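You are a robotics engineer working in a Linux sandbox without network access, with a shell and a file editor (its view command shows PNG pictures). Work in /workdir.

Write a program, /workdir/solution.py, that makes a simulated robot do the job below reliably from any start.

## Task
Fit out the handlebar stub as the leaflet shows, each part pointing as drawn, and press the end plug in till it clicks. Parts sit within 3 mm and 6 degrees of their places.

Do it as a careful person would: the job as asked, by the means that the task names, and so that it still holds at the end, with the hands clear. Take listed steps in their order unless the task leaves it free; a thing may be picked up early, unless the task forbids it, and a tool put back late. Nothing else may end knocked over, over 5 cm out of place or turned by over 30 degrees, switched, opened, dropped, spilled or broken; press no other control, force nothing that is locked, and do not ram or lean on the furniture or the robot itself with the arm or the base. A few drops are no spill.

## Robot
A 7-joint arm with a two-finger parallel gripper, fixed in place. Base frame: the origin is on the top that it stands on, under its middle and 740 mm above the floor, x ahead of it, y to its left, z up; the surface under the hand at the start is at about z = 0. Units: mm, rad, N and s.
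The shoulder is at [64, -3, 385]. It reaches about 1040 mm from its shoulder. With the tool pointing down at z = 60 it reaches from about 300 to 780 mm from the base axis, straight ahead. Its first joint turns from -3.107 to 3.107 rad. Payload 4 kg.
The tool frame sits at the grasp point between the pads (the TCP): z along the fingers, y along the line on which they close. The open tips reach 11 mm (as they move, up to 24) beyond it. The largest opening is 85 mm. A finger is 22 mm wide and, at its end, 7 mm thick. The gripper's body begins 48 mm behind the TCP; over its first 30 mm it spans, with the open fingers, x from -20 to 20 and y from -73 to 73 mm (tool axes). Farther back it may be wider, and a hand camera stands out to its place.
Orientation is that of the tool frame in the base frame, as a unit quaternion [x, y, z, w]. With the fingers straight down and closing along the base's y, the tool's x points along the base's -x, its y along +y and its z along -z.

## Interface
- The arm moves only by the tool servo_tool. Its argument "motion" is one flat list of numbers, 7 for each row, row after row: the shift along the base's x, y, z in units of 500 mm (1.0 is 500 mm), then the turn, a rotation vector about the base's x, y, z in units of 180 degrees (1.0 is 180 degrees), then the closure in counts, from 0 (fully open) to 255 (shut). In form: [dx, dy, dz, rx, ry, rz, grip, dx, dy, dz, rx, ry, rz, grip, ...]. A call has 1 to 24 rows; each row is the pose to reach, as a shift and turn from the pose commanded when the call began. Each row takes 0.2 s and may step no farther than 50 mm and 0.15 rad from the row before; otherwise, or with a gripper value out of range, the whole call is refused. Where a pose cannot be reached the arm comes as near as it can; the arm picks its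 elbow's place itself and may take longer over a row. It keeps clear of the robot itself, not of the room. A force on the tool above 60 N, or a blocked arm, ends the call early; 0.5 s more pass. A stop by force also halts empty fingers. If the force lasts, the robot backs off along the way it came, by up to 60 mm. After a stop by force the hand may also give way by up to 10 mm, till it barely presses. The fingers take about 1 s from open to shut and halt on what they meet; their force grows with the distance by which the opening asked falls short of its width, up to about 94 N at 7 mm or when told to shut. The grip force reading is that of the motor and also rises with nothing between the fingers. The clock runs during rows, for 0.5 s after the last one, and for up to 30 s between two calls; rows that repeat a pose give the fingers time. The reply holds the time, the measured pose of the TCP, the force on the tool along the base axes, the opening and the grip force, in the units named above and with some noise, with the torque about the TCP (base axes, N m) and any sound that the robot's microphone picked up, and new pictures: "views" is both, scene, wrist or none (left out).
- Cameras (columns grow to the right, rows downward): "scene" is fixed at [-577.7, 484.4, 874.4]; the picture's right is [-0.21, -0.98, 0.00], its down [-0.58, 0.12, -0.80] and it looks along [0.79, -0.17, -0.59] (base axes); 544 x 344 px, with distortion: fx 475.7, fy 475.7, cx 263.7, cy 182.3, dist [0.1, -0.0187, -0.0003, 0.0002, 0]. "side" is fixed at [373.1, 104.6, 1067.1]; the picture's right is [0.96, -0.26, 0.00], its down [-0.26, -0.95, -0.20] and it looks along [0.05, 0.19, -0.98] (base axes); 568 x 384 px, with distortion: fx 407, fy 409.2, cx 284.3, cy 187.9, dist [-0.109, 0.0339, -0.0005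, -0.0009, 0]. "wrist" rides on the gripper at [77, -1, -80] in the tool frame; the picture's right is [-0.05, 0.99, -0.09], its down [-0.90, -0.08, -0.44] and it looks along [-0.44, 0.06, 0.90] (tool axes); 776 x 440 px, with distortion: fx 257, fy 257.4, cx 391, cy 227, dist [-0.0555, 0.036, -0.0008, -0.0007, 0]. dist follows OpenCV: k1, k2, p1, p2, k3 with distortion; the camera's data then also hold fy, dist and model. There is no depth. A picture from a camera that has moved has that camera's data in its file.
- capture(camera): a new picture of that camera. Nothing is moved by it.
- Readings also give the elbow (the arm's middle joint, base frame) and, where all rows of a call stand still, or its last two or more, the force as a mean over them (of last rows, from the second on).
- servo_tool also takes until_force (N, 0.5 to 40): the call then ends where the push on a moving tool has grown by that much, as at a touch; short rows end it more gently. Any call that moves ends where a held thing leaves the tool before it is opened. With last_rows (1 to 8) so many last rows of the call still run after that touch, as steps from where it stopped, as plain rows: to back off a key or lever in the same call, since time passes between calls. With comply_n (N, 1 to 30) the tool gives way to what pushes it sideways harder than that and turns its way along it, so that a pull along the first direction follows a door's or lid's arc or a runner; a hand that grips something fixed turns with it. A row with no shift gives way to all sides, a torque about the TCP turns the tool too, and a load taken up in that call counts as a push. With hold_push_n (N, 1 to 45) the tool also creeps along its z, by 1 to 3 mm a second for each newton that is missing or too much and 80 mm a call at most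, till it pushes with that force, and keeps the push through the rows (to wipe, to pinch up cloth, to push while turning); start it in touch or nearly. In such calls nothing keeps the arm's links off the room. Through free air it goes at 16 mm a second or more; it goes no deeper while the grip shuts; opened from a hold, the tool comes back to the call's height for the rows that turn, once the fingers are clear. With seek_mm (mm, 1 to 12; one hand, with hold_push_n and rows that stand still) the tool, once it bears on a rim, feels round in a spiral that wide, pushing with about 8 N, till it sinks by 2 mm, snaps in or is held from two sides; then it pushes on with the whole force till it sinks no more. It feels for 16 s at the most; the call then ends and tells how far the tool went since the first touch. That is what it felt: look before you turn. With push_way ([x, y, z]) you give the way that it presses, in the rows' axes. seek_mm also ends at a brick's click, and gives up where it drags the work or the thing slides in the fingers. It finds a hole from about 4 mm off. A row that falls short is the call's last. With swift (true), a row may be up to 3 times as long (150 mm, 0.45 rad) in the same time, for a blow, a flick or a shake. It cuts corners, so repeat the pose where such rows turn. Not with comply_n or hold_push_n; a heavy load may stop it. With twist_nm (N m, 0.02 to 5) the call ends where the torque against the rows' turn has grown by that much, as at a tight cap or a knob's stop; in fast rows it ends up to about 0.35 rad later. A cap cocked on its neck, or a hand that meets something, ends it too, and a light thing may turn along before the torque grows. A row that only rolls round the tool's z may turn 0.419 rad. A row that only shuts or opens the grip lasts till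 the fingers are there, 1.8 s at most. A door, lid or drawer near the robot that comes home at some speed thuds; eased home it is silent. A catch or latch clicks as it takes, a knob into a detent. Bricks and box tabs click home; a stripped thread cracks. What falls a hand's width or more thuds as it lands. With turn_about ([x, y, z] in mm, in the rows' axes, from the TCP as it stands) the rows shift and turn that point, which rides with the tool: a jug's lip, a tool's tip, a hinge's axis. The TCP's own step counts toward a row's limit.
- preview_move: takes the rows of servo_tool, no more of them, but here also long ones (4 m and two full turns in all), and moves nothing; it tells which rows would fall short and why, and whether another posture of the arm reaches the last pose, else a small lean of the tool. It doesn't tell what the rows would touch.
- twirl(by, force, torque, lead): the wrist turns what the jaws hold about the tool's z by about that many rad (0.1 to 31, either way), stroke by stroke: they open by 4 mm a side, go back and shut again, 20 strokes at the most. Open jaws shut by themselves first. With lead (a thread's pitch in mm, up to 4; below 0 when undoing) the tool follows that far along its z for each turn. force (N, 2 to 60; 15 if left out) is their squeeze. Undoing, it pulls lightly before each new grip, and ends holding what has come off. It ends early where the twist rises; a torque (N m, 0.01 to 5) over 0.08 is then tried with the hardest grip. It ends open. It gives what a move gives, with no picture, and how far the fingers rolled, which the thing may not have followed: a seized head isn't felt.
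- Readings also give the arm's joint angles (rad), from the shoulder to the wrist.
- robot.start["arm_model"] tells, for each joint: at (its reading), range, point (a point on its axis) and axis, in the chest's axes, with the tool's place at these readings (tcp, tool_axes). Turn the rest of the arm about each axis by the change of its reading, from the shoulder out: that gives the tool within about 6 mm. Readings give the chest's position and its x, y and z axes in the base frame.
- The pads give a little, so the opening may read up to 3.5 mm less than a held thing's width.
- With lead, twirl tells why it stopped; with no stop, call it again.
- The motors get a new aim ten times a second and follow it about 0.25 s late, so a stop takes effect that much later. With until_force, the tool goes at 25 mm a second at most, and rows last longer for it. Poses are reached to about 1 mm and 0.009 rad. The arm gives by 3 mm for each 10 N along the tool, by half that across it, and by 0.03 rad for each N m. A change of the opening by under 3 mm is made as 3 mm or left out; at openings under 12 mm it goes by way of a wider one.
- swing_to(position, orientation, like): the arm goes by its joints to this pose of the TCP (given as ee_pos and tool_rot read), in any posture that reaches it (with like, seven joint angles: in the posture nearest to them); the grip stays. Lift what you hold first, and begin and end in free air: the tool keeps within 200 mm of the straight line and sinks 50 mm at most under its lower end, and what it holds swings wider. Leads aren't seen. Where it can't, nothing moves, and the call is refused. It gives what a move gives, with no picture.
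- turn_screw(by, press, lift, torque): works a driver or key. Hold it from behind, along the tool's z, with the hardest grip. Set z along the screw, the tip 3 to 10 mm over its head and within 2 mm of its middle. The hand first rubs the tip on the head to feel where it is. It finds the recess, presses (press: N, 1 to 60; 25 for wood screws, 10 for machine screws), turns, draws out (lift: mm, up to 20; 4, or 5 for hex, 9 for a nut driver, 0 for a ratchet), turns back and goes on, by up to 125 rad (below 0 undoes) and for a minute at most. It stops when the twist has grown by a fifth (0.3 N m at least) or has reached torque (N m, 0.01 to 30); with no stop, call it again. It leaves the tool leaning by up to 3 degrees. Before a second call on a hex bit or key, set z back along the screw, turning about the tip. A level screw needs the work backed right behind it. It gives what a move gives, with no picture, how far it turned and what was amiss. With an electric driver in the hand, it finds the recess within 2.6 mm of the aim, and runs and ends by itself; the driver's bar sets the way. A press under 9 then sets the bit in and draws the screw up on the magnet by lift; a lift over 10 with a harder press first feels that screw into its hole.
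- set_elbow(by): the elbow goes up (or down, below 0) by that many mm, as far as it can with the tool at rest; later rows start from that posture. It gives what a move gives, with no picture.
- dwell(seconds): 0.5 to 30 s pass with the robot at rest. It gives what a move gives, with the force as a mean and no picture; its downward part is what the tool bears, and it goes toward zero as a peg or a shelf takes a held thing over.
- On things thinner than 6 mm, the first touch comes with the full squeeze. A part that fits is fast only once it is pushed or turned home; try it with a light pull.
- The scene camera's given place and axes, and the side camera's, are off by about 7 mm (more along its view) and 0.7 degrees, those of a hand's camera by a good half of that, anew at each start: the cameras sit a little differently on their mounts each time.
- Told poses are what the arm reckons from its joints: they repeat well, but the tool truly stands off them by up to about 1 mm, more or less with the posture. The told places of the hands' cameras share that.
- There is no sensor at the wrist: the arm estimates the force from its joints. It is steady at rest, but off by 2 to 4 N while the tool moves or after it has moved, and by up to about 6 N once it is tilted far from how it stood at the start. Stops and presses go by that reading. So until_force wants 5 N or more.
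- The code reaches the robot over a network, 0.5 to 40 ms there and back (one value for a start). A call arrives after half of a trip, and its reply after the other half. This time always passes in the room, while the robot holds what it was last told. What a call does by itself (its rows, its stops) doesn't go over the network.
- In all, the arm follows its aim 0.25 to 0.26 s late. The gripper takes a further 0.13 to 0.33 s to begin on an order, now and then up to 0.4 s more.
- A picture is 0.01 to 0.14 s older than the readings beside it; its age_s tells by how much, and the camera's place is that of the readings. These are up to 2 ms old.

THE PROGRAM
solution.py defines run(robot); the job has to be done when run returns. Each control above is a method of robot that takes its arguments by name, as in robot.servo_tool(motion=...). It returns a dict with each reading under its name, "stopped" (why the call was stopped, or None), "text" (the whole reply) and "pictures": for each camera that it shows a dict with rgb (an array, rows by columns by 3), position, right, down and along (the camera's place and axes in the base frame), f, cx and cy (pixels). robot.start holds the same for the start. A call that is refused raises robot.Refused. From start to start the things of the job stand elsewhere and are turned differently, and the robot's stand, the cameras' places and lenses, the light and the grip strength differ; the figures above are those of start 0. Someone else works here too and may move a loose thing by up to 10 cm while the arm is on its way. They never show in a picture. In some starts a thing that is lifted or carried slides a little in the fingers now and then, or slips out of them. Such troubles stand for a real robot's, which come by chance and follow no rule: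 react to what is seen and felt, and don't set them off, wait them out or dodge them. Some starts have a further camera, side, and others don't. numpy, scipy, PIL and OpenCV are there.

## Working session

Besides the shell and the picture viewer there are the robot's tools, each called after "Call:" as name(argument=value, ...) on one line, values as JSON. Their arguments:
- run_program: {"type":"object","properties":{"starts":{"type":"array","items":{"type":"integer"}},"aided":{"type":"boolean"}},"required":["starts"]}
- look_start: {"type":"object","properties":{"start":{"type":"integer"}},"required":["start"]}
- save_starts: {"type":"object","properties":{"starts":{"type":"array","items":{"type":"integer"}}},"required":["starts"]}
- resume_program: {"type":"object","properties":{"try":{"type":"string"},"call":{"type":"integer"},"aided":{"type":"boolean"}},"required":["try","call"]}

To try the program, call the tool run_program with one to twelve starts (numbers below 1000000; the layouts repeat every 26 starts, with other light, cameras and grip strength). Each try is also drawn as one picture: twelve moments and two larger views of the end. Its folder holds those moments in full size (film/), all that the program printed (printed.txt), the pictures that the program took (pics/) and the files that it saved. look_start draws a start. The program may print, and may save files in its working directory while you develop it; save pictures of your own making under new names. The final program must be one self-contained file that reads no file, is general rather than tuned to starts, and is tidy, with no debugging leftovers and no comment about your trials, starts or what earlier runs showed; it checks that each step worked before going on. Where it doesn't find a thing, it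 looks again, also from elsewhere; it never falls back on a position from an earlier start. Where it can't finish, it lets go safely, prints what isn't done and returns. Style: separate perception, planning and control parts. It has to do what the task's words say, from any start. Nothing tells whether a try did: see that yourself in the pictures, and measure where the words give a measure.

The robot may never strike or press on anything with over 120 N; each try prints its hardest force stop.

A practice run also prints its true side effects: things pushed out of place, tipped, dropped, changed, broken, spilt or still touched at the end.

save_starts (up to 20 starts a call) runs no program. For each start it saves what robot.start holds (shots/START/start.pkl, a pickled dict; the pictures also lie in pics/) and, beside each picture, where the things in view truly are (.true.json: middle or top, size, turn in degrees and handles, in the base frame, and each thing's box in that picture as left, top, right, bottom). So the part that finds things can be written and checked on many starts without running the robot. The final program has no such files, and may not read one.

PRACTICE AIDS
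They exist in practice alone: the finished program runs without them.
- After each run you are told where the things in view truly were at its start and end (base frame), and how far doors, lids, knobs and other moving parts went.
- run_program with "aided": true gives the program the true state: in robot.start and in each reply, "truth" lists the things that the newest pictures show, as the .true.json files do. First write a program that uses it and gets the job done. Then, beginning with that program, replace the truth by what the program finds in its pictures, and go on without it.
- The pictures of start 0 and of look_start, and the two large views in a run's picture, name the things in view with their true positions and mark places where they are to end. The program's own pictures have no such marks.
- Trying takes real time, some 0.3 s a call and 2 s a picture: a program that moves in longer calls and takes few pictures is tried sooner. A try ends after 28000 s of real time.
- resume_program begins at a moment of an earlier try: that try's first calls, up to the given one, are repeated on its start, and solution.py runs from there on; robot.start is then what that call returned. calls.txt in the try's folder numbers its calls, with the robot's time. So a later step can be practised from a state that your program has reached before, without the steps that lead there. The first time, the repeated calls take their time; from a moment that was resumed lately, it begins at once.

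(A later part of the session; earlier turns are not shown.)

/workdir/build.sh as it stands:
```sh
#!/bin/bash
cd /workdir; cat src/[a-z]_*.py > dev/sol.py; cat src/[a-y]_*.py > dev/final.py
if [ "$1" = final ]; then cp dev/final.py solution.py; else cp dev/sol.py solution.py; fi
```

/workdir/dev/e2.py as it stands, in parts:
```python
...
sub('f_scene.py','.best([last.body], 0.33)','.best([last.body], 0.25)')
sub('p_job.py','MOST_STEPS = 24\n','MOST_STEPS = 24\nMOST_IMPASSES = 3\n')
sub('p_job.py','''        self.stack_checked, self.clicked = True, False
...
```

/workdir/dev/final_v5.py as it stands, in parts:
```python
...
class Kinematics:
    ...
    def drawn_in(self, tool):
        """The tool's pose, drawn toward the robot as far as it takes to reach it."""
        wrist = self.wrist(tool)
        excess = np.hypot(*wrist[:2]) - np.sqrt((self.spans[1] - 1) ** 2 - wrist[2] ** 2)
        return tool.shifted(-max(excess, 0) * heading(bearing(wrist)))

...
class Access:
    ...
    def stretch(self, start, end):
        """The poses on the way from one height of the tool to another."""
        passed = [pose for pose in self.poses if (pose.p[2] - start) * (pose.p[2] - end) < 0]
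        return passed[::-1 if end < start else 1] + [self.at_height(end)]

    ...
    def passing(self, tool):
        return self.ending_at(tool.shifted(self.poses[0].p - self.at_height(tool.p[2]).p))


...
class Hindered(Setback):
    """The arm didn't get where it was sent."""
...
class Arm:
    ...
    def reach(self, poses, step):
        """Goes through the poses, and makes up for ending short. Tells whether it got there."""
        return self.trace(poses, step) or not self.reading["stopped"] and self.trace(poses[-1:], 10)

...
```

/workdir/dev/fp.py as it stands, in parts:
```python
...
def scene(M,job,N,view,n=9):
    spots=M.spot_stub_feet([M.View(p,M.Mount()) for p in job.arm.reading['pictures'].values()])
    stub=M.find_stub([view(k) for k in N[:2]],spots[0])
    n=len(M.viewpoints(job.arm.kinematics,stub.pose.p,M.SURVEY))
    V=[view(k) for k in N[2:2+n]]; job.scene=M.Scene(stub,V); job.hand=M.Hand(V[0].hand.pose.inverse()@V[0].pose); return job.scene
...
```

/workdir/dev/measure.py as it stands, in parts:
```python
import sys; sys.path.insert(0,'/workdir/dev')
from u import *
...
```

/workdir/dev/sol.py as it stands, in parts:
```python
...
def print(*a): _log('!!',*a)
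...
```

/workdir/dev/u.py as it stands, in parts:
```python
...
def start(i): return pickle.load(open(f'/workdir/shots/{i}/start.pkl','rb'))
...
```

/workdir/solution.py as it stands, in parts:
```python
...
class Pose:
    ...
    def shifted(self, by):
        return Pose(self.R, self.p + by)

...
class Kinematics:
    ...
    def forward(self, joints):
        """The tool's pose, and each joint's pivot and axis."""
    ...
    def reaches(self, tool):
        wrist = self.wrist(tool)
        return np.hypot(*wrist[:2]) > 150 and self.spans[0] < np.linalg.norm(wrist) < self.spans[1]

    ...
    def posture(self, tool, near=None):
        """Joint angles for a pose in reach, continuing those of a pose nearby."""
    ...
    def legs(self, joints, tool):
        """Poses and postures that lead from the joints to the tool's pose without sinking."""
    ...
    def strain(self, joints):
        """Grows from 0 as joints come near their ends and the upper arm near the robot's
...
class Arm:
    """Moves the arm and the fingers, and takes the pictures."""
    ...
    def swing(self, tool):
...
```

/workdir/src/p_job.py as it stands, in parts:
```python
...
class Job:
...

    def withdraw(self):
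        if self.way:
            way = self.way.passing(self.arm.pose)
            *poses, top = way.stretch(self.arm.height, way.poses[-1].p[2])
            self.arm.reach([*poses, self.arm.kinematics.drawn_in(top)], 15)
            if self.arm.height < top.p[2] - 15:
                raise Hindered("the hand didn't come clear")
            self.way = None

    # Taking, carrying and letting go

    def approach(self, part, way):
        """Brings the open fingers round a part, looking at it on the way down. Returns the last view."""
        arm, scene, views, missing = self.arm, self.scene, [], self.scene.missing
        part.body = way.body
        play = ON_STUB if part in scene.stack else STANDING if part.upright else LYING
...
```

```bash
cd /workdir; cp dev/final_v5.py solution.py; cat >> solution.py <<'EOF'


def run(robot):
    arm = Arm(robot)
    k = arm.kinematics
    top = arm.pose.shifted(50 * Z)
    print(arm.joints, k.posture(top).round(2), k.strain(k.posture(top)), k.reaches(top))
    j = arm.joints
    for pose, joints in k.legs(arm.joints, top):
        print("leg", pose.p.round(), joints.round(2))
    for s in np.linspace(0, 1, 6):
        print(k.forward(j + s * (k.posture(top) - j))[0].p.round())
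    orig = arm.call
    def call(control, aim, **a):
        ok = orig(control, aim, **a)
        print(control, ok, arm.pose.p, arm.joints, arm.reading["time_s"])
        return ok
    arm.call = call
    arm.swing(top)
EOF
```

```text
(no output)
```

Call:
resume_program(try="107_start182", call=173)

```text
start 182: the program ran to its end; ended at 467 s after 2 calls; force stops 0; side effects: none; picture: runs/110_start182/film.png
truly, at the start (base frame, mm): gear shifter middle [436.0, 219.0, 7.0], turned 64.0 degrees; brake lever middle [479.0, 441.0, 50.0], turned -68.0 degrees; brass bell middle [288.0, 412.0, 19.0], turned -139.0 degrees; lock ring middle [657.0, 321.0, 5.0], turned -64.0 degrees; rubber grip middle [143.0, 333.0, 45.0], turned 31.0 degrees; lock ring middle [538.0, 163.0, 5.0], turned 38.0 degrees; blue bar end middle [617.0, 238.0, 11.0], turned 12.0 degrees; end plug middle [382.0, 394.0, 11.0], turned -112.0 degrees; brass thumb nut middle [83.0, 282.0, 110.0], turned 6.0 degrees; clamping flange middle [83.0, 282.0, 97.0], turned 6.0 degrees; felt wheel middle [83.0, 282.0, 83.0], turned 6.0 degrees; worn wheel middle [83.0, 282.0, 65.0], turned 6.0 degrees; arbor shaft middle [83.0, 282.0, 62.0], turned 6.0 degrees; handlebar leaflet middle [461.0, 635.0, 136.0], turned 5.0 degrees
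truly, at the end (base frame, mm): gear shifter middle [344.0, 318.0, 28.0], turned 5.0 degrees; brake lever middle [392.0, 323.0, 84.0], turned 6.0 degrees; brass bell middle [406.0, 187.0, 19.0], turned 2.0 degrees; lock ring middle [657.0, 321.0, 5.0], turned -64.0 degrees; rubber grip middle [143.0, 333.0, 45.0], turned 31.0 degrees; lock ring middle [538.0, 163.0, 5.0], turned 38.0 degrees; blue bar end middle [617.0, 238.0, 11.0], turned 12.0 degrees; end plug middle [382.0, 394.0, 11.0], turned -112.0 degrees; brass thumb nut middle [83.0, 282.0, 110.0], turned 6.0 degrees; clamping flange middle [83.0, 282.0, 97.0], turned 6.0 degrees; felt wheel middle [83.0, 282.0, 83.0], turned 6.0 degrees; worn wheel middle [83.0, 282.0, 65.0], turned 6.0 degrees; arbor shaft middle [83.0, 282.0, 62.0], turned 6.0 degrees
[ 1.934  0.656  1.307  2.464  1.009 -0.009  1.04 ] [1.03 0.19 0.   2.37 1.31 0.73 0.78] 0.0 True
leg [380. 166. 302.] [1.48 0.42 0.65 2.42 1.16 0.36 0.91]
leg [402. 187. 312.] [1.03 0.19 0.   2.37 1.31 0.73 0.78]
[402. 187. 262.]
[389. 171. 236.]
[381. 165. 228.]
[381. 169. 239.]
[389. 177. 267.]
[402. 186. 312.]
swing_to True [380.2 166.8 301.6] [1.354 0.171 0.431 2.314 0.918 0.67  1.232] 464.9
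swing_to True [401.9 186.3 311.9] [1.042 0.194 0.014 2.367 1.306 0.724 0.78 ] 466.9
```

```bash
cd /workdir; cp dev/final_v5.py solution.py; grep -H "didn't reach\|come clear\|was refused" runs/09[36]*/printed.txt runs/103*/printed.txt; sed -n '/^class Planner/,/def mounting/p' solution.py
```

```text
runs/093_start95/printed.txt:Step 2, brake lever: a swing didn't reach its end.
runs/096_start158/printed.txt:Step 5, rubber grip: the arm didn't reach a pose.
runs/103_start170/printed.txt:Step 3, bell: the hand didn't come clear.
class Planner:
    """Chooses grasps and ways for the hand in the scene as it stands. A tight planner
    keeps no margin from the things that aren't modelled, and would rather mount a part
    in an awkward grasp than clear another out of the way."""

    BLOCKED = 4.0

    def __init__(self, scene, hand, kinematics, shunned=(), tight=False):
        self.scene, self.hand, self.kinematics, self.shunned = scene, hand, kinematics, shunned
        margin = ndimage.minimum_filter if tight else ndimage.maximum_filter
        self.heights = margin(scene.relief.heights(scene.bodies()), 3)
        self.scale, self.swing_level = scene.stub.scale, scene.tube_top[2] + 70
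        self.clearing_cost, self.reserved, self.known_sites = self.BLOCKED if tight else 1.8, [], {}

    def way_up(self, tool, body, straight, aside):
        """Poses from the tool's up to the swing level, or None if some are out of reach."""
        poses = [tool] + ([tool.shifted(aside + 50 * Z)] if aside.any() else [])
        rise = self.swing_level - min(body.bottom, tool.p[2] - 22)
        high = tool.shifted(aside + rise * Z)
        if not self.kinematics.reaches(high):
            poses.append(tool.shifted(aside + straight * Z))
        poses.append(self.kinematics.drawn_in(high))
        return poses if all(map(self.kinematics.reaches, poses)) else None

    def arm_strain(self, postures):
        """The most strain in the postures; over 1 if the forearm nears the stub."""
        strain = 0
        for joints in postures:
            forearm = Rod("white", *self.kinematics.forward(joints)[1][[3, 5]], 75)
            strain = max(strain, self.kinematics.strain(joints),
                         2 * (forearm.distance(self.scene.tube_top) < 0))
        return strain

    def over_relief(self, poses, opening):
        """Whether the hand stays above the top and what isn't modelled on it."""
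        for shape, distance in self.hand.pieces(round(opening)):
            if poses[0](shape.corners)[:, 2].min() < self.scene.level + distance - 0.5:
                return False
            for pose in poses:
                points = pose(shape.skin(10))
                if (points[:, 2] < self.heights[self.scene.relief.index(points)]).any():
                    return False
        return True

    def clearance(self, poses, opening, body, carried=None):
        """The spare room between a body and the hand, with what it carries, on its way."""
        shifts = np.vstack([np.linspace(a.p, b.p, 2 + int(np.linalg.norm(b.p - a.p) / 7))
                            for a, b in zip(poses, poses[1:])]) - poses[0].p
        pieces = [(Body(shape, poses[0]), d) for shape, d in self.hand.pieces(round(opening))]
        room = 20.0
        for piece, distance in pieces + ([(carried, None)] if carried else []):
            corners = piece.corners
            low, high = corners.min(0) + shifts.min(0) - 25, corners.max(0) + shifts.max(0) + 25
            points = body.skin[np.all((body.skin > low) & (body.skin < high), 1)]
            if len(points):
                if piece is carried:
                    distance = min(0, piece.shape.gap(piece.own(points)) - 4)
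                passing = shifts[shifts[:, 2] <= points[:, 2].max() - low[2]]
                swept = piece.own((points - passing[:, None]).reshape(-1, 3))
                room = min(room, piece.shape.gap(swept) * piece.scale - distance)
        return room

    def access(self, part, body, grasp, on_stub=False, aslant=False):
        """The best way to a part's body in a grasp, or None. A leaning hand comes from
        above if it can or is to go along the tube, else along its fingers; aslant, it
        prefers that."""
        tool = body.pose @ grasp.tool
        if not self.kinematics.reaches(tool) or any(tool.distance(p, 100) < 40 for p in self.shunned):
            return None
        straight = self.scene.tube_top[2] + 30 - body.bottom if on_stub else 60
        asides = [0 * Z]
        if tool.R[2, 2] > -0.97 and (aslant or not on_stub):
            asides.append(-50 * heading(bearing(tool.R[:, 2])))
        for aside in asides[::-1] if aslant else asides:
            poses = self.way_up(tool, body, straight, aside)
            if not poses:
                continue
            strain = self.arm_strain(self.kinematics.postures(
                Pose(tool.R, p) for p in np.linspace(poses[-1].p, tool.p, 4)))
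            if strain <= 1 and (grasp.in_bore or self.clearance([tool, tool], grasp.width + 4, body) > -0.5):
                found = None
                for spare in (9,) if on_stub or grasp.in_bore else (18, 9):
                    option = Access(body, grasp, grasp.width + spare, poses,
                                    strain + 0.3 * aside.any() + 0.2 * (spare < 18), [])
                    found = cheapest([found, self.checked(option, part, on_stub)])
                    if found and found.cost < option.cost + 0.2 and not found.blockers:
                        break
                if found:
                    return found
        return None

    def checked(self, access, part, on_stub):
        """The access with the cost of tight places and of loose parts in its way, or None."""
        poses, opening, body = access.poses, access.opening, access.body
        if (not self.over_relief(poses, opening)
                or not access.grasp.in_bore and self.clearance(poses, opening, body) < 0):
            return None
        tightest, blockers = 20, []
        for fixed in [self.scene.stub, *[p.body for p in self.scene.stack if p is not part], ROBOT_STAND]:
            room = self.clearance(poses, opening, fixed, None if on_stub else body)
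            if room < (0 if on_stub else 2):
                return None
            tightest = tightest if on_stub else min(tightest, room)
        for other in self.scene.loose:
            if other is not part:
                room = self.clearance(poses, opening, other.body, body)
                if room < 2.5 or (on_stub and body.distance(other.body.skin).min() < 3):
                    blockers.append(other)
                else:
                    tightest = min(tightest, room)
        clearing = len(blockers) * (self.clearing_cost if on_stub else self.BLOCKED)
        return replace(access, blockers=blockers, cost=access.cost + max(0, 10 - tightest) / 15 + clearing)

    def low_route(self, part, grasp, joints, source, goal):
        """Poses that carry a part from one way to another no higher than the things round
        it call for, or None. The arm would drop its elbow rather than roll its forearm far."""
        kinematics, relief, held = self.kinematics, self.scene.relief, part.body.at(grasp.tool.inverse())
        heights = np.maximum(self.heights, self.scene.level)
        for body in self.scene.bodies(part) + [ROBOT_STAND]:
            np.maximum.at(heights, relief.index(body.skin), body.skin[:, 2])
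        heights = ndimage.maximum_filter(heights, 5) + HEADROOM
        skin = np.vstack([held.skin] + [shape.skin(10) for shape, _ in self.hand.pieces(round(grasp.width))])
        line = kinematics.line(joints, *(way.at_height(way.height_after(50)) for way in (source, goal)))
        places = np.array([pose.p for pose in line])
        lifts = [max(0, (heights[relief.index(points)] - points[:, 2]).max()) for points in (p(skin) for p in line)]
        needs = np.minimum(places[:, 2] + lifts, max(source.poses[-1].p[2], goal.poses[-1].p[2]))
        levels = [needs[np.hypot(*(places - place).T[:2]) < 70].max() for place in places]
        route = [kinematics.drawn_in(pose.shifted((min(max(levels[:i + 1]), max(levels[i:])) - pose.p[2]) * Z))
                 for i, pose in enumerate(line)]
        if not all(kinematics.reaches(a) and np.hypot(*(a.p - b.p)[:2]) < 25 for a, b in zip(route, line)):
            return None
        postures = kinematics.postures(route, joints)
        return route if np.ptp(postures[:, 4]) < 2.1 and self.arm_strain(postures) <= 1 else None

    def picking(self, part, grasp):
        """The best way to a loose part, the grasp's own cost included."""
        body = part.body
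        poses = [body.pose] + [body.pose @ part.kind.reversal(body.scale)] * part.kind.reversible
        way = cheapest(self.access(part, body.at(pose), grasp) for pose in poses
                       if (pose.R @ grasp.tool.R)[2, 2] < -0.4)
        return way and replace(way, cost=way.cost + grasp.cost)

    def mounting(self, part, grasp, yaws=None):
```

```bash
cd /workdir; cp -r src dev/src_v5; python - <<'EOF'
import sys
sys.path.insert(0,'/workdir/dev'); from ed import *
sub('p_job.py', '''    def withdraw(self):
        if self.way:
            way = self.way.passing(self.arm.pose)
            *poses, top = way.stretch(self.arm.height, way.poses[-1].p[2])
            self.arm.reach([*poses, self.arm.kinematics.drawn_in(top)], 15)
            if self.arm.height < top.p[2] - 15:
                raise Hindered("the hand didn't come clear")
            self.way = None
''', '''    def withdraw(self):
        """Brings the hand up its way. If only the arm's posture bars the last stretch,
        that is swung, which needs the more height the nearer the tube is."""
        if self.way:
            arm, way = self.arm, self.way.passing(self.arm.pose)
            *poses, top = way.stretch(arm.height, way.poses[-1].p[2])
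            top = arm.kinematics.drawn_in(top)
            arm.reach([*poses, top], 15)
            short, aside = top.p[2] - arm.height, np.hypot(*(arm.pose.p - self.scene.tube_top)[:2])
            if short > 15:
                if arm.reading["stopped"] or short > np.clip(aside, 65, 150):
                    raise Hindered("the hand didn't come clear")
                arm.swing(top)
            self.way = None
''')
EOF
cat > solution.py <<'EOF'
def run(robot):
    print(robot.start["time_s"], robot.start["ee_pos"], robot.start["grip_width"])
EOF
grep -n "tolerance" dev/final_v5.py; sed -n '/^class Kind/,/^LEAFLET_ORDER/p' dev/final_v5.py | cut -c1-130; awk '{printf "%s", ($4=="swing_to"?"S":".")} NR%100==0{print ""}' runs/105_start174/calls.txt
```

```text
526:    of the pinches that then suit it best. The tolerance is the angle (degrees) by which
541:    tolerance: float = 6
614:    reversible=True, tolerance=3.7)
1273:        """Whether a fitted part is down and points right within a share of its tolerance."""
1275:            part.kind.round or abs(self.yaw_on_stub(part.body)) < share * part.kind.tolerance * DEG)
2198:# A fitted part is set straight once it seems to be off by more than this share of its tolerance.
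class Kind:
    """A kind of part. Its frame has z along the bore and, once it is fitted as the
    leaflet draws it, x along the arrow on the stub's foot. A round one is the same at
    any turn about z, a reversible one when turned over about x. Handles are further
    pinches, only good for turning it on the tube. Fallen lists the directions that may
    point up when it lies on another face. Spans are the centres, directions and widths
    of the pinches that then suit it best. The tolerance is the angle (degrees) by which
    it may point wrong, its middle within 3 mm. Slides are the heights over its seat at
    which it may be let go, with their costs. Lead is how far it has to be on the tube
    to stay there, and push the force that this may take."""

    name: str
    height: float
    shape: Shape
    pinches: tuple
    fallen: tuple
    handles: tuple = ()
    spans: tuple = ()
    round: bool = False
    reversible: bool = False
    soft: bool = False
    tolerance: float = 6
    slides: tuple = ((0, 0), (5, 0.6), (12, 1.2), (25, 2))
    lead: float = 3.5
    push: float = 9

    def tilt(self, up):
        """How far from upright it is with this direction up."""
        return np.arccos(np.clip(abs(up[2]) if self.reversible else up[2], -1, 1))

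    def stands(self, pose):
        return self.tilt(pose.R[2]) < 4 * DEG

    def reversal(self, scale):
        return Pose(turn(X * np.pi), self.height * scale * Z)


BLADE = [(50.1, 0, 14.5), (45.2, 0, 35.4), (46.1, 0, 60.1), (53.1, 0, 90.6), (60.1, 0, 102.6)]

SHIFTER = Kind(
    "gear shifter", 14,
    Shape(sleeve("grey", 15.6, 14),
          Box("grey", (-48.6, -14.6), (-15.1, 15.1), (0.8, 13.5)),
          Box("yellow", (-71.4, -48.6), (-11.7, -5.2), (2.9, 13.1)),
          marks=[mark(14, (-44.4, -6.1), (-22, -6.1), (-22, 6.1), (-44.4, 6.1))]),
    pinches=(Pinch((-34, 0, 7), 31, 5.5, (180,)), Pinch((-30, 0, 7), 31, 5.5, (0,)),
             Pinch((0, 0, 7), 31.2, 5.5, (-15, 0, 15), cost=0.5), awkward_pinch(31.2, 14),
             Pinch((-42, 0, 7), 31, 5.5, (180,), cost=0.8, spots=(0, -0.6, 0.6)),
             Pinch((-16.5, 0, 7), 64.4, 5.5, (90, 270), cost=1.5, spots=(-0.7, 0.7))),
    handles=(Pinch((-66, -8.5, 8), 6.5, 4, (180,), cost=5),),
    fallen=(-Z, Y, -Y))
LEVER = Kind(
    "brake lever", 16,
    Shape(sleeve("steel", 15.7, 16),
          Box("steel", (-22.7, -15), (-5.6, 5.6), (2.4, 13.4)),
          Box("steel", (15, 58), (-6.4, 6.4), (0.8, 15.2)),
          *[Rod("black", a, b, 5, rims=()) for a, b in zip(BLADE[:3], BLADE[1:4])],
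          Rod("black", BLADE[3], BLADE[4], 5, rims=(1,))),
    pinches=(Pinch((53, 0, 90), 10, 12, (180,), lean=-10),
             Pinch((53, 0, 90), 10, 12, (0,), cost=0.8), awkward_pinch(31.4, 16)),
    fallen=((-0.16, 1, 0), (-0.16, -1, 0), (-1, 0, 0.07)))
BELL = Kind(
    "bell", 12,
    Shape(sleeve("black", 15, 12),
          Box("black", (-5.8, 5.8), (-22.1, -14), (0.6, 4)),
          Box("black", (-5.8, 5.8), (-22.1, -19), (4, 25.4)),
          Rod("brass", (0, -22.1, 21.4), (0, -27.8, 21.4), 17.6, rims=(0,)),
          Dome("brass", (0, -27.3, 21.4), (0, -40.8, 21.4), 17.6)),
    pinches=(Pinch((0, 0, 6), 30, 4.5, (75, 105, 45, 135)),
             Pinch((0, 0, 6), 30, 4.5, (90, 60, 120), cost=0.2),
             Pinch((0, -25, 21.4), 35.2, 10, (90, 270), cost=0.8), awkward_pinch(30, 12)),
    handles=(Pinch((0, -26, 21.4), 35, 10, (270, 255, 285), cost=1.2, spots=(-0.5,)),
             Pinch((0, -26, 21.4), 35, 10, (240, 300), cost=2, spots=(-0.8,))),
    fallen=(Y, (0, 0.41, 0.91), (0, -0.59, -0.81), (1, -0.1, 0.1), (-1, -0.1, 0.1),
            (0.92, 0.15, 0.37), (-0.92, 0.15, 0.37)),
    spans=(((0, -12.9, 15.5), Y, 56),))
RING = Kind(
    "lock ring", 10, Shape(sleeve("orange", 16, 10)),
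    pinches=(Pinch((0, 0, 5), 32, 3.5),), fallen=(X,), round=True, reversible=True,
    slides=((0, 0), (15, 0.4), (30, 0.75), (45, 1.1)))
GRIP = Kind(
    "rubber grip", 96, Shape(sleeve("black", 15.2, 96)),
    pinches=(Pinch((0, 0, 82), 31, 13),), fallen=(X,), round=True, reversible=True, soft=True,
    slides=((0, 0), (5, 0.1), (15, 0.4), (30, 1), (44, 1.1), (48, 1.4)))
BAR_END = Kind(
    "bar end", 24,
    Shape(sleeve("blue", 16.5, 24),
          Box("blue", (-23, -15.5), (-5.7, 5.7), (6.2, 17.8)),
          Rod("blue", (13, 0, 12), (114.1, 0, 12), 11.1, rims=(1,))),
    pinches=(Pinch((0, 0, 12), 33, 9, (165, 195)),
             Pinch((0, 0, 12), 33, 9, (-15, 15), cost=0.3),
             Pinch((40, 0, 12), 22.2, 9, (0, 180), cost=0.6),
             Pinch((80, 0, 12), 22.2, 9, (0, 180), cost=3.5), awkward_pinch(33, 24)),
    fallen=((-0.05, 1, 0),), spans=(((0, 13.5, 12), Z, 24), ((0, -13.5, 12), Z, 24)),
    reversible=True, tolerance=3.7)
PLUG = Kind(
    "end plug", 9,
    Shape(Rod("white", (0, 0, 0.3), (0, 0, 7.8), 14),
          Rod("white", (0, 0, -14), (0, 0, 0.3), 8.3, rims=(0,))),
    pinches=(Pinch((0, 0, 4), 28, 5),), fallen=(-Z, (0.93, 0, 0.37), X), round=True,
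    slides=((4, 0),), lead=5, push=18)

LEAFLET_ORDER = (SHIFTER, LEVER, BELL, RING, GRIP, RING, BAR_END, PLUG)
..SSSSSS.SS..SS.S.S.S.S.S.S.S.S.S...........SSSSS.............S.SSS.SS.SSSS.................SSS.....
..............S............S.SSS.SSS.SS.........................SSSS.SSS.SS.SS......................
.....SS.SSS.SS.SSS...........................SS.SSS.SS.S................SSSS.SSS.SS.S...............
.SSSS.SSS.SS.S................SSSS.SSS.SS.S................SSSS.SSS.SS.S................SSSS.SSS.SS.
SS........................SSSS.SSS.SS.SSSS.........................S.SSS.SS.SS..............SSS.SSS.
SS..SSSS.SS.SS.SS.SS......................SS.SS.SS.SS.S...................SS........................
..SSSS.SSS.SS.SSSS............SS.SSS.SSS.
```

View /workdir/runs/105_start174/film.png

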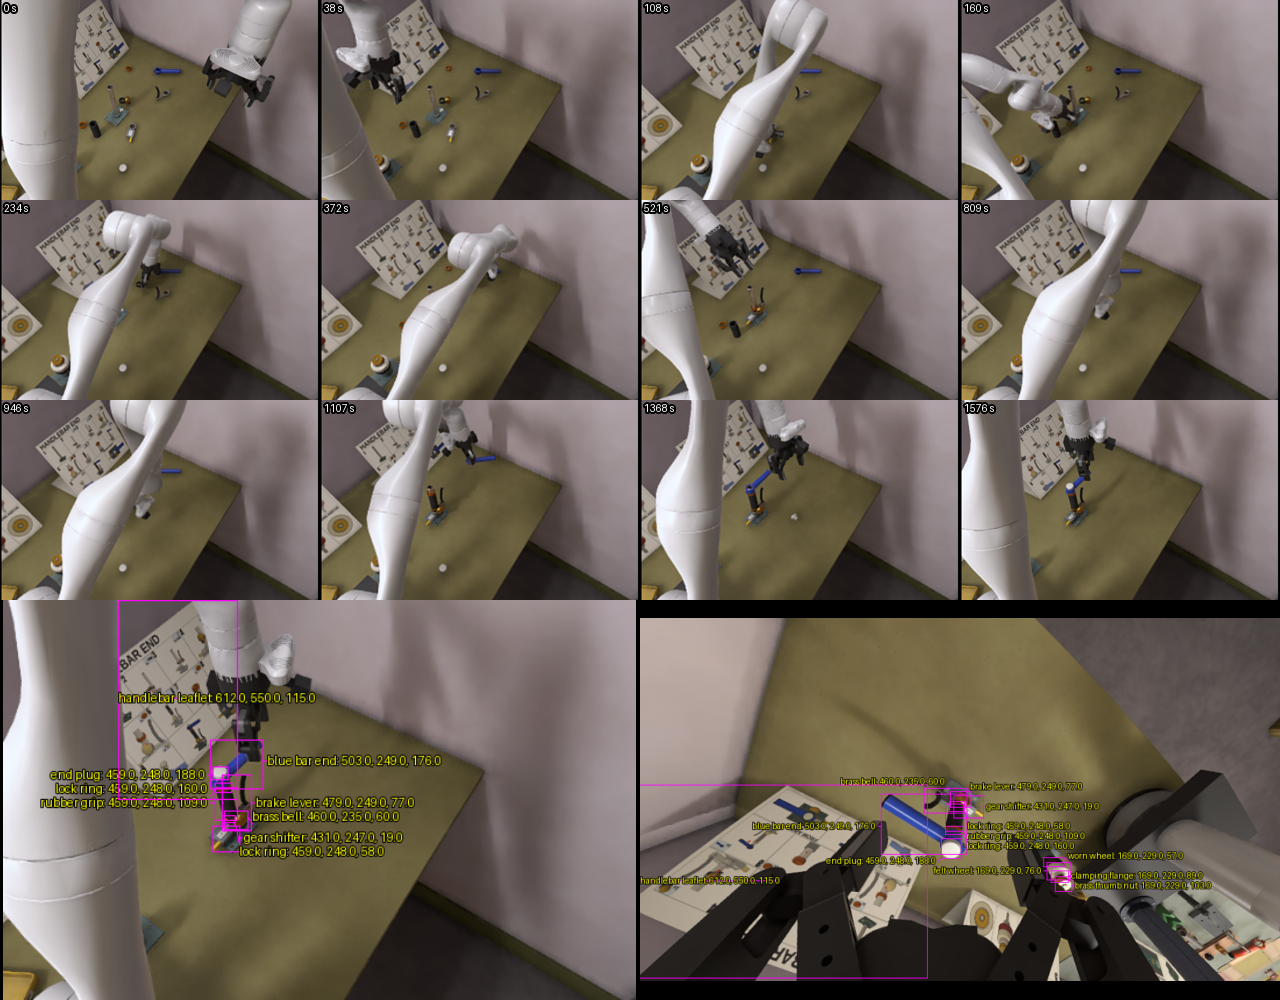

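Call:
resume_program(try="105_start174", call=254)

```text
start 174: the program ran to its end; ended at 636 s after 0 calls; force stops 0; side effects: none; picture: runs/111_start174/film.png
truly, at the start (base frame, mm): gear shifter middle [429.0, 142.0, -3.0], turned 25.0 degrees; brake lever middle [662.0, 149.0, 42.0], turned 164.0 degrees; brass bell middle [537.0, 269.0, 10.0], turned 21.0 degrees; lock ring middle [704.0, 386.0, -4.0], turned 11.0 degrees; rubber grip middle [342.0, 249.0, 37.0], turned 107.0 degrees; lock ring middle [338.0, 328.0, -4.0], turned -78.0 degrees; blue bar end middle [800.0, 218.0, 2.0], turned -53.0 degrees; end plug middle [296.0, 67.0, 2.0], turned 56.0 degrees
truly, at the end (base frame, mm): gear shifter middle [431.0, 247.0, 19.0], turned 2.0 degrees; brake lever middle [479.0, 248.0, 77.0], turned 2.0 degrees; brass bell middle [459.0, 235.0, 60.0], turned 3.0 degrees; lock ring middle [459.0, 248.0, 58.0], turned -153.0 degrees; rubber grip middle [459.0, 248.0, 109.0], turned 66.0 degrees; lock ring middle [338.0, 328.0, -4.0], turned -78.0 degrees; blue bar end middle [800.0, 218.0, 2.0], turned -53.0 degrees; end plug middle [296.0, 67.0, 2.0], turned 56.0 degrees; brass thumb nut middle [169.0, 229.0, 103.0], turned 2.0 degrees; clamping flange middle [169.0, 229.0, 89.0], turned 2.0 degrees; felt wheel middle [169.0, 229.0, 76.0], turned 2.0 degrees; worn wheel middle [169.0, 229.0, 57.0], turned 2.0 degrees
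635.9 [500.9, 179.5, 344.2] 85.2
```

Call:
resume_program(try="105_start174", call=284)

```text
start 174: the program ran to its end; ended at 707 s after 0 calls; force stops 0; side effects: none; picture: runs/112_start174/film.png
truly, at the start (base frame, mm): gear shifter middle [429.0, 142.0, -3.0], turned 25.0 degrees; brake lever middle [662.0, 149.0, 42.0], turned 164.0 degrees; brass bell middle [537.0, 269.0, 10.0], turned 21.0 degrees; lock ring middle [704.0, 386.0, -4.0], turned 11.0 degrees; rubber grip middle [342.0, 249.0, 37.0], turned 107.0 degrees; lock ring middle [338.0, 328.0, -4.0], turned -78.0 degrees; blue bar end middle [800.0, 218.0, 2.0], turned -53.0 degrees; end plug middle [296.0, 67.0, 2.0], turned 56.0 degrees
truly, at the end (base frame, mm): gear shifter middle [431.0, 247.0, 19.0], turned 2.0 degrees; brake lever middle [479.0, 248.0, 77.0], turned 2.0 degrees; brass bell middle [460.0, 235.0, 60.0], turned 6.0 degrees; lock ring middle [459.0, 248.0, 58.0], turned -151.0 degrees; rubber grip middle [459.0, 248.0, 109.0], turned 68.0 degrees; lock ring middle [338.0, 328.0, -4.0], turned -78.0 degrees; blue bar end middle [800.0, 218.0, 2.0], turned -53.0 degrees; end plug middle [296.0, 67.0, 2.0], turned 56.0 degrees; brass thumb nut middle [169.0, 229.0, 103.0], turned 2.0 degrees; clamping flange middle [169.0, 229.0, 89.0], turned 2.0 degrees; felt wheel middle [169.0, 229.0, 76.0], turned 2.0 degrees; worn wheel middle [169.0, 229.0, 57.0], turned 2.0 degrees
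707.0 [501.2, 180.4, 344.1] 85.2
```

```bash
cd /workdir; sed -n 254,303p runs/105_start174/calls.txt | awk '{printf "%s:%s%s ", $1, $2, ($4=="swing_to"?"S":"")}'; echo; cat src/z_debug.py | head -120
```

```text
254:635.9S 255:636.6 256:642.2S 257:644.1 258:645.6 259:646.3 260:651.9 261:653.4 262:654.1 263:658.8 264:659.5 265:663.3 266:664.0 267:666.1 268:666.8 269:668.6 270:670.1 271:674.0 272:675.9 273:679.1S 274:682.6S 275:686.1S 276:689.7S 277:690.4 278:693.1S 279:695.8S 280:698.5S 281:699.2 282:702.8S 283:706.3S 284:707.0 285:712.5S 286:714.2 287:715.8 288:716.5 289:722.0 290:723.1 291:723.8 292:728.4 293:729.1 294:732.9 295:733.6 296:735.9 297:736.6 298:738.4 299:739.9 300:743.8 301:745.7 302:749.0S 303:752.4S 


# ---- dev only ----
import pickle as _pk, time as _tm, traceback as _tb
_LOG=[]; _REC=[]
_LIVE=[]
def _log(*a):
    _LOG.append(' '.join(str(x) for x in a))
    if _LIVE: _LIVE[0].write(_LOG[-1]+'\n'); _LIVE[0].flush()
def _r(x,n=1): return np.round(np.asarray(x,float),n).tolist()
class _Proxy:
    def __init__(s,robot):
        s._r=robot; s.Refused=robot.Refused; s.start=robot.start; _REC.append(('start',{},s._strip(robot.start))); s.n=0
    def _strip(s,r):
        r=dict(r); r['pictures']={k:dict(p,rgb=cv2.imencode('.png',np.ascontiguousarray(p['rgb']),[cv2.IMWRITE_PNG_COMPRESSION,1])[1]) for k,p in r.get('pictures',{}).items()}; return r
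    def __getattr__(s,name):
        def f(**k):
            try: r=getattr(s._r,name)(**k)
            except s.Refused as e: _REC.append((name,k,str(e))); _log('      REFUSED',name,e); raise
            s.n+=1
            _REC.append((name,k,s._strip(r)))
            o={a:b for a,b in k.items() if a not in('motion','views','position','orientation','like','push_way')}
            m=k.get('motion'); st=r['stopped']
            _log(f"      #{s.n} {r['time_s']:.0f}s {name[:5]}",(f"{len(m)//7}r {_r(np.array(m[-7:-4])*500)}" if m else ''),*o.values(),'->',_r(r['ee_pos']),'F',_r(r['wrist_force'],0),'w',r['grip_width'],r['grip_force'],'PIC' if r.get('pictures') else '',r.get('heard',''),('touch' if 'as much as was asked' in st else st) if st else '','SHORT' if 'reach' in r['text'] else '',r.get('the tool went since the first touch',''))
            return r
        return f
def _wrap(cls,name,before=None,after=None):
    g=getattr(cls,name)
    def f(self,*a,**k):
        c=before(self,*a,**k) if before else None
        t=_tm.process_time(); r=g(self,*a,**k)
        if after: after(self,r,c,_tm.process_time()-t,*a,**k)
        return r
    setattr(cls,name,f)
def _b(b): return None if b is None else f"{_r(b.pose.p)} yaw {bearing(b.pose.R[:,0])/DEG:.1f} up {_r(b.pose.R[2],2)}"
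def _acc(a):
    g=a.grasp; f=g.family; R=a.poses[0].R
    d=((f[0].centre,)+f[1:]) if f and isinstance(f[0],Pinch) else f"{_r(g.tool((0,0,14)),0)} w{g.width:.0f} lean {np.arccos(min(1,-R[2,2]))/DEG*np.sign(-R[2,0]):.0f}"
    return f"[{d} open {a.opening:.0f} n{len(a.poses)} c{a.cost:.2f} at {_r(a.body.pose.p,0)} tilt {np.arccos(np.clip(a.body.axis[2],-1,1))/DEG:.0f}]"
def _err(part,b):
    T=[t for t in next((r[2]['truth'] for r in _REC[::-1] if not isinstance(r[2],str) and r[2].get('truth')),[]) if t['name'].endswith(part.kind.name)]
    if not T or b is None: return ''
    c=(b.corners.min(0)+b.corners.max(0))/2; t=min(T,key=lambda t:np.linalg.norm(t['centre']-c))
    return f" | err {_r(c-t['centre'])} yaw {0 if part.kind.round else wrap(bearing(b.pose.R[:,0])-t['yaw']*DEG)/DEG:.1f} tilt {np.arccos(np.clip(b.axis[2],-1,1))/DEG:.0f}/{t.get('tilt')}"
def _sh(self,r,b0,t,part,views,play,frame=None,**k):
    known=self.bodies(part); b=part.body; d,s=b0.pose.gap(b.pose); R=frame.R if frame else np.eye(3)
    _log('    follow',{PUSHED:"pushed",SQUASHED:"pushed",STANDING:'top',LYING:'lying',IN_HAND:'hand',BY_BORE:'hand',ON_STUB:'stub'}[play],part.kind.name,'' if r else 'LOST','d',_r(d@R),'rot',_r(s@R/DEG),f'sup {support(b0,views,known):.2f}>{support(b,views,known):.2f}',
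         f"off {b.pose.p[2]-self.seat(part).pose.p[2]:.1f} {self.yaw_on_stub(b)/DEG:.1f} merit {self.search_for(part,views,False).merit(b):.2f}" if play is ON_STUB else '',_err(part,b))
def _mv(s,r,c,t,p): _log('PLAN',*((r.part.kind.name,{'MOUNT':'stub','STRAIGHTEN':'stub'}.get(r.purpose.name,r.purpose.name),_acc(r.picking),_acc(r.placing)) if r else ['NONE']),f'{t:.1f}s')
_wrap(Scene,'follow',lambda s,p,*a,**k:p.body,_sh)
_wrap(Scene,'tube_offset',None,lambda s,r,c,t,*a:_log('    tube',_r(r,2)))
_wrap(Scene,'forget',lambda s,p:_log('    forget',p.kind.name))
_wrap(Scene,'locate',None,lambda s,r,c,t,p,v,*a:_log('    locate',p.kind.name,_b(r),r and round(s.search_for(p,v).merit(r),2),f'{t:.1f}s',_err(p,r)))
_wrap(Scene,'locate_on_stub',None,lambda s,r,c,t,p,v,*a:_log('    locate on stub',p.kind.name,_b(r),f'{t:.1f}s',_err(p,r)))
_wrap(Scene,'__init__',None,lambda s,r,c,t,st,v:_log('scene',_b(s.stub),round(s.stub.scale,3),'top',_r(s.tube_top[2]),'mount',_r(v[0].mount.error[:3]),f'{t:.0f}s'))
_wrap(Planner,'next_move',None,_mv)
_wrap(Planner,'straightening',lambda s,p:_log('STRAIGHTEN',p.kind.name),_mv)
_wrap(Job,'line_up',None,lambda s,r,c,t,*a:_log('    rim',_r(r),'end',_r(s.way.poses[0].p)))
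_wrap(Planner,'low_route',None,lambda s,r,c,t,*a:_tb.extract_stack()[-3].name=='carry_to' and _log('    route',r and (len(r),[round(p.p[2]) for p in r[::max(1,len(r)//8)]+r[-1:]]),f'{t:.1f}s'))
_wrap(Job,'set_down',lambda s,w,*a:_log('    set_down',w and _acc(w),*a))
_print=print
def print(*a): _log('!!',*a)
_run=run
def run(robot):
    import resource
    _LIVE.append(open('log.txt','w'))
    try: _run(_Proxy(robot))
    except Exception: print(_tb.format_exc()[-900:])
    finally: _log('MB',resource.getrusage(0).ru_maxrss//1000,'cpu',round(_tm.process_time())); _pk.dump(_REC,open('rec.pkl','wb'))
```

```bash
cd /workdir; ./build.sh; tail -n 3 solution.py | cut -c1-80
```

```text
    try: _run(_Proxy(robot))
    except Exception: print(_tb.format_exc()[-900:])
    finally: _log('MB',resource.getrusage(0).ru_maxrss//1000,'cpu',round(_tm.pro
```

Call:
run_program(starts=[174,184], aided=true)

```text
start 174: the program ran to its end; ended at 2507 s after 960 calls; force stops 0; side effects: none; picture: runs/113_start174/film.png
truly, at the start (base frame, mm): gear shifter middle [429.0, 142.0, -3.0], turned 25.0 degrees; brake lever middle [662.0, 149.0, 42.0], turned 164.0 degrees; brass bell middle [537.0, 269.0, 10.0], turned 21.0 degrees; lock ring middle [704.0, 386.0, -4.0], turned 11.0 degrees; rubber grip middle [342.0, 249.0, 37.0], turned 107.0 degrees; lock ring middle [338.0, 328.0, -4.0], turned -78.0 degrees; blue bar end middle [800.0, 218.0, 2.0], turned -53.0 degrees; end plug middle [296.0, 67.0, 2.0], turned 56.0 degrees
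truly, at the end (base frame, mm): gear shifter middle [431.0, 247.0, 19.0], turned 2.0 degrees; brake lever middle [479.0, 248.0, 77.0], turned 0.0 degrees; brass bell middle [459.0, 235.0, 60.0], turned 3.0 degrees; lock ring middle [459.0, 248.0, 58.0], turned -154.0 degrees; rubber grip middle [459.0, 248.0, 109.0], turned -1.0 degrees; lock ring middle [459.0, 248.0, 160.0], turned -58.0 degrees; blue bar end middle [503.0, 248.0, 176.0], turned 0.0 degrees; end plug middle [459.0, 248.0, 188.0], turned 58.0 degrees; brass thumb nut middle [169.0, 229.0, 103.0], turned 2.0 degrees; clamping flange middle [169.0, 229.0, 89.0], turned 2.0 degrees; felt wheel middle [169.0, 229.0, 76.0], turned 2.0 degrees; worn wheel middle [169.0, 229.0, 57.0], turned 2.0 degrees; handlebar leaflet middle [612.0, 550.0, 115.0], turned 7.0 degrees

start 184: the program ran to its end; ended at 1516 s after 579 calls; force stops 0; side effects: none; picture: runs/113_start184/film.png
truly, at the start (base frame, mm): gear shifter middle [580.0, 274.0, -2.0], turned -47.0 degrees; brake lever middle [352.0, 162.0, 46.0], turned 43.0 degrees; brass bell middle [717.0, 334.0, 12.0], turned -171.0 degrees; lock ring middle [670.0, 104.0, -4.0], turned 131.0 degrees; rubber grip middle [336.0, 372.0, 41.0], turned -132.0 degrees; lock ring middle [496.0, 321.0, -4.0], turned -14.0 degrees; blue bar end middle [525.0, 144.0, 3.0], turned 110.0 degrees; end plug middle [246.0, 208.0, 3.0], turned -142.0 degrees; brass thumb nut middle [111.0, 275.0, 107.0], turned 4.0 degrees; clamping flange middle [111.0, 275.0, 93.0], turned 4.0 degrees; felt wheel middle [111.0, 275.0, 79.0], turned 4.0 degrees; worn wheel middle [111.0, 275.0, 60.0], turned 4.0 degrees; arbor shaft middle [111.0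, 275.0, 57.0], turned 4.0 degrees
truly, at the end (base frame, mm): gear shifter middle [370.0, 302.0, 21.0], turned 4.0 degrees; brake lever middle [422.0, 305.0, 84.0], turned 4.0 degrees; brass bell middle [401.0, 290.0, 66.0], turned 5.0 degrees; lock ring middle [400.0, 304.0, 63.0], turned 32.0 degrees; rubber grip middle [400.0, 304.0, 119.0], turned 168.0 degrees; lock ring middle [400.0, 304.0, 174.0], turned -14.0 degrees; blue bar end middle [448.0, 306.0, 191.0], turned 4.0 degrees; end plug middle [400.0, 304.0, 204.0], turned -93.0 degrees; brass thumb nut middle [111.0, 275.0, 107.0], turned 4.0 degrees; clamping flange middle [111.0, 275.0, 93.0], turned 4.0 degrees; felt wheel middle [111.0, 275.0, 79.0], turned 4.0 degrees; worn wheel middle [111.0, 275.0, 60.0], turned 4.0 degrees; arbor shaft middle [111.0, 275.0, 57.0], turned 4.0 degrees; handlebar leaflet middle [583.0, 604.0, 134.0], turned -2.0 degrees
```

```bash
cd /workdir; cp dev/final_v5.py solution.py; for s in 174 184; do d=$(ls -d runs/11[3-9]_start$s | tail -n 1); echo $d; grep -E "^scene|STRAIGHTEN|follow stub (bell|gear)|^!!|^PLAN" $d/log.txt | grep -v "follow stub gear" | sed -E 's/ d \[[^]]*\] rot \[[^,]*,[^,]*,/ rot/; s/^(PLAN [a-z ]*).*/\1/' | cut -c1-150; done
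```

```text
runs/113_start174
scene [458.7, 248.0, -9.2] yaw 2.1 up [0.0, 0.0, 1.0] 0.955 top 188.0 mount [-0.6, 2.0, -2.7] 23s
PLAN gear shifter stub 
!! Step 1, gear shifter: things aren't where they were.
PLAN gear shifter 
PLAN gear shifter stub 
!! Step 1, gear shifter: it didn't go onto the tube.
!! Step 1, gear shifter: it didn't go onto the tube.
!! Step 1, gear shifter: it didn't go onto the tube.
!! Step 1, gear shifter: it didn't go onto the tube.
!! Step 1, gear shifter: it didn't go onto the tube.
PLAN gear shifter stub 
!! Step 1, gear shifter: it slid in the fingers.
!! Step 1, gear shifter: it didn't go onto the tube.
!! Step 1, gear shifter: it didn't go onto the tube.
!! Step 1, gear shifter: it didn't go onto the tube.
!! Step 1, gear shifter: it didn't go onto the tube.
PLAN gear shifter stub 
!! Step 1, gear shifter: it didn't go onto the tube.
!! Step 1, gear shifter: it didn't go onto the tube.
!! Step 1, gear shifter: it slipped out of the fingers.
PLAN gear shifter 
!! Step 1, gear shifter: a swing didn't reach its end.
!! Step 1, gear shifter: a swing didn't reach its end.
PLAN gear shifter 
PLAN gear shifter stub 
PLAN bell 
PLAN brake lever stub 
PLAN bell stub 
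    follow stub bell  rot 5.1] sup 0.40>0.46 off 0.0 5.1 merit 0.52  | err [1.6, 0.4, -1.8] yaw 2.2 tilt 0/2
STRAIGHTEN bell
PLAN bell stub 
    follow stub bell  rot -1.8] sup 0.36>0.40 off -0.0 3.4 merit 0.44  | err [1.0, 0.3, -1.9] yaw 0.4 tilt 0/2
    follow stub bell  rot -2.0] sup 0.37>0.46 off -0.0 1.4 merit 0.49  | err [0.1, 0.2, -1.9] yaw -1.5 tilt 0/2
    follow stub bell  rot -0.6] sup 0.51>0.53 off -0.0 0.8 merit 0.54  | err [-0.1, 0.1, -1.9] yaw -2.1 tilt 0/2
    follow stub bell  rot -0.1] sup 0.43>0.48 off 0.1 0.7 merit 0.48  | err [-0.2, 0.2, -1.6] yaw -2.2 tilt 0/2
    follow stub bell  rot 0.7] sup 0.41>0.47 off 0.3 1.4 merit 0.44  | err [0.0, 0.3, -1.5] yaw -2.5 tilt 0/2
    follow stub bell  rot 5.2] sup 0.40>0.47 off 0.0 5.2 merit 0.52  | err [1.7, 0.4, -1.8] yaw 2.3 tilt 0/2
STRAIGHTEN bell
PLAN bell stub 
    follow stub bell  rot -1.8] sup 0.38>0.40 off -0.0 3.4 merit 0.44  | err [1.0, 0.3, -1.8] yaw 0.5 tilt 0/2
    follow stub bell  rot -1.0] sup 0.48>0.50 off -0.0 2.5 merit 0.52  | err [0.6, 0.2, -1.9] yaw -0.4 tilt 0/2
    follow stub bell  rot -0.5] sup 0.48>0.49 off -0.0 2.0 merit 0.52  | err [0.4, 0.1, -1.9] yaw -0.9 tilt 0/2
    follow stub bell  rot -0.5] sup 0.46>0.53 off 0.1 1.5 merit 0.50  | err [0.1, 0.2, -1.6] yaw -1.4 tilt 0/2
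    follow stub bell  rot -0.2] sup 0.46>0.48 off 0.2 1.3 merit 0.44  | err [0.5, 0.3, -1.5] yaw -2.7 tilt 0/2
    follow stub bell  rot 4.0] sup 0.43>0.47 off 0.0 4.0 merit 0.53  | err [1.3, 0.5, -1.8] yaw 1.1 tilt 0/2
STRAIGHTEN bell
PLAN bell stub 
    follow stub bell  rot -1.1] sup 0.38>0.41 off -0.0 2.9 merit 0.44  | err [0.8, 0.3, -1.8] yaw 0.0 tilt 0/2
    follow stub bell  rot -1.8] sup 0.42>0.50 off -0.1 1.2 merit 0.52  | err [0.0, 0.2, -1.9] yaw -1.7 tilt 0/2
    follow stub bell  rot -0.7] sup 0.52>0.55 off -0.0 0.5 merit 0.55  | err [-0.3, 0.1, -1.9] yaw -2.5 tilt 0/2
    follow stub bell  rot -0.2] sup 0.45>0.49 off 0.1 0.3 merit 0.48  | err [-0.4, 0.2, -1.7] yaw -2.6 tilt 0/2
    follow stub bell  rot 0.4] sup 0.41>0.44 off 0.2 0.7 merit 0.42  | err [-0.6, 0.2, -1.5] yaw -2.2 tilt 0/2
    follow stub bell  rot 4.9] sup 0.41>0.46 off 0.0 4.9 merit 0.52  | err [1.6, 0.5, -1.8] yaw 2.0 tilt 0/2
STRAIGHTEN bell
PLAN bell stub 
    follow stub bell  rot -1.0] sup 0.39>0.40 off -0.0 3.9 merit 0.44  | err [1.2, 0.3, -1.9] yaw 1.0 tilt 0/2
    follow stub bell  rot -1.9] sup 0.39>0.46 off -0.0 2.0 merit 0.50  | err [0.4, 0.2, -1.9] yaw -0.9 tilt 0/2
    follow stub bell  rot -0.8] sup 0.48>0.50 off -0.0 1.2 merit 0.52  | err [0.1, 0.2, -1.8] yaw -1.7 tilt 0/2
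    follow stub bell  rot -0.5] sup 0.46>0.52 off 0.2 0.8 merit 0.50  | err [-0.1, 0.3, -1.6] yaw -2.1 tilt 0/2
    follow stub bell  rot -0.6] sup 0.44>0.47 off 0.3 0.2 merit 0.44  | err [-0.1, 0.4, -1.5] yaw -3.7 tilt 0/2
    follow stub bell  rot 5.1] sup 0.41>0.48 off 0.0 5.1 merit 0.53  | err [1.6, 0.5, -1.8] yaw 2.2 tilt 0/2
STRAIGHTEN bell
PLAN bell stub 
    follow stub bell  rot -1.9] sup 0.36>0.37 off -0.0 3.2 merit 0.42  | err [0.9, 0.3, -1.8] yaw 0.3 tilt 0/2
    follow stub bell  rot -2.0] sup 0.36>0.45 off -0.0 1.2 merit 0.49  | err [0.1, 0.2, -1.9] yaw -1.7 tilt 0/2
    follow stub bell  rot -0.3] sup 0.51>0.51 off -0.0 0.9 merit 0.53  | err [-0.1, 0.2, -1.9] yaw -2.0 tilt 0/2
    follow stub bell  rot -0.3] sup 0.47>0.53 off 0.1 0.6 merit 0.50  | err [-0.2, 0.3, -1.6] yaw -2.3 tilt 0/2
    follow stub bell  rot -0.2] sup 0.47>0.46 off 0.2 0.4 merit 0.43  | err [0.0, 0.3, -1.6] yaw -3.5 tilt 0/2
    follow stub bell  rot 5.1] sup 0.40>0.47 off 0.0 5.1 merit 0.51  | err [1.6, 0.5, -1.8] yaw 1.2 tilt 0/2
PLAN lock ring stub 
    follow stub bell  rot -0.1] sup 0.48>0.48 off 0.0 5.0 merit 0.52  | err [1.6, 0.3, -1.8] yaw 2.1 tilt 0/2
PLAN rubber grip 
PLAN rubber grip stub 
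    follow stub bell  rot -2.8] sup 0.50>0.54 off 0.0 2.1 merit 0.57  | err [1.5, 0.2, -0.8] yaw 2.2 tilt 0/0
PLAN lock ring stub 
    follow stub bell  rot -0.0] sup 0.51>0.51 off 0.0 2.1 merit 0.56  | err [1.5, 0.2, -0.8] yaw 1.2 tilt 0/0
PLAN bar end stub 
!! Step 7, bar end: it slipped out of the fingers.
    follow stub bell  rot -0.3] sup 0.52>0.52 off 0.0 1.8 merit 0.55  | err [1.5, 0.2, -0.8] yaw 0.9 tilt 0/0
PLAN bar end stub 
    follow stub bell  rot -0.5] sup 0.52>0.53 off 0.0 1.3 merit 0.56  | err [1.3, 0.1, -0.8] yaw 0.4 tilt 0/0
PLAN end plug stub 
    follow stub bell  rot 0.4] sup 0.50>0.51 off 0.0 1.8 merit 0.56  | err [1.5, 0.1, -0.8] yaw 0.9 tilt 0/0
    follow stub bell  rot -0.0] sup 0.53>0.53 off 0.0 1.8 merit 0.57  | err [1.5, 0.1, -0.8] yaw 0.9 tilt 0/0
!! All parts are fitted and the plug has clicked.
runs/113_start184
scene [400.0, 304.4, -9.6] yaw 4.1 up [0.0, 0.0, 1.0] 1.043 top 205.8 mount [-5.3, -0.8, -0.3] 28s
PLAN gear shifter stub 
!! Step 1, gear shifter: it slid in the fingers.
PLAN gear shifter stub 
!! Step 1, gear shifter: it slipped out of the fingers.
PLAN gear shifter stub 
!! Step 1, gear shifter: it slid in the fingers.
PLAN gear shifter stub 
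!! Step 1, gear shifter: it slid in the fingers.
PLAN brake lever stub 
!! Step 2, brake lever: it slipped out of the fingers.
PLAN brake lever 
PLAN brake lever stub 
PLAN bell 
PLAN bell stub 
    follow stub bell  rot 1.2] sup 0.49>0.55 off 0.1 1.2 merit 0.60  | err [1.5, 0.6, -1.8] yaw 0.2 tilt 0/3
PLAN lock ring stub 
    follow stub bell  rot -0.1] sup 0.55>0.55 off 0.1 1.0 merit 0.63  | err [1.5, 0.5, -1.8] yaw 0.1 tilt 0/2
PLAN rubber grip stub 
    follow stub bell  rot -0.6] sup 0.57>0.60 off 0.1 0.5 merit 0.67  | err [1.3, 0.8, -0.8] yaw -0.5 tilt 0/0
PLAN lock ring stub 
    follow stub bell  rot 0.0] sup 0.56>0.58 off 0.1 0.5 merit 0.65  | err [1.3, 0.9, -0.7] yaw -0.4 tilt 0/0
PLAN bar end stub 
    follow stub bell  rot 0.1] sup 0.58>0.59 off 0.2 0.7 merit 0.66  | err [1.5, 0.9, -0.7] yaw -0.3 tilt 0/0
PLAN end plug stub 
    follow stub bell  rot 0.1] sup 0.57>0.59 off 0.2 0.8 merit 0.67  | err [1.6, 1.0, -0.7] yaw -0.2 tilt 0/0
    follow stub bell  rot -0.5] sup 0.58>0.59 off 0.2 0.3 merit 0.66  | err [1.4, 1.1, -0.6] yaw -0.6 tilt 0/0
!! All parts are fitted and the plug has clicked.
```

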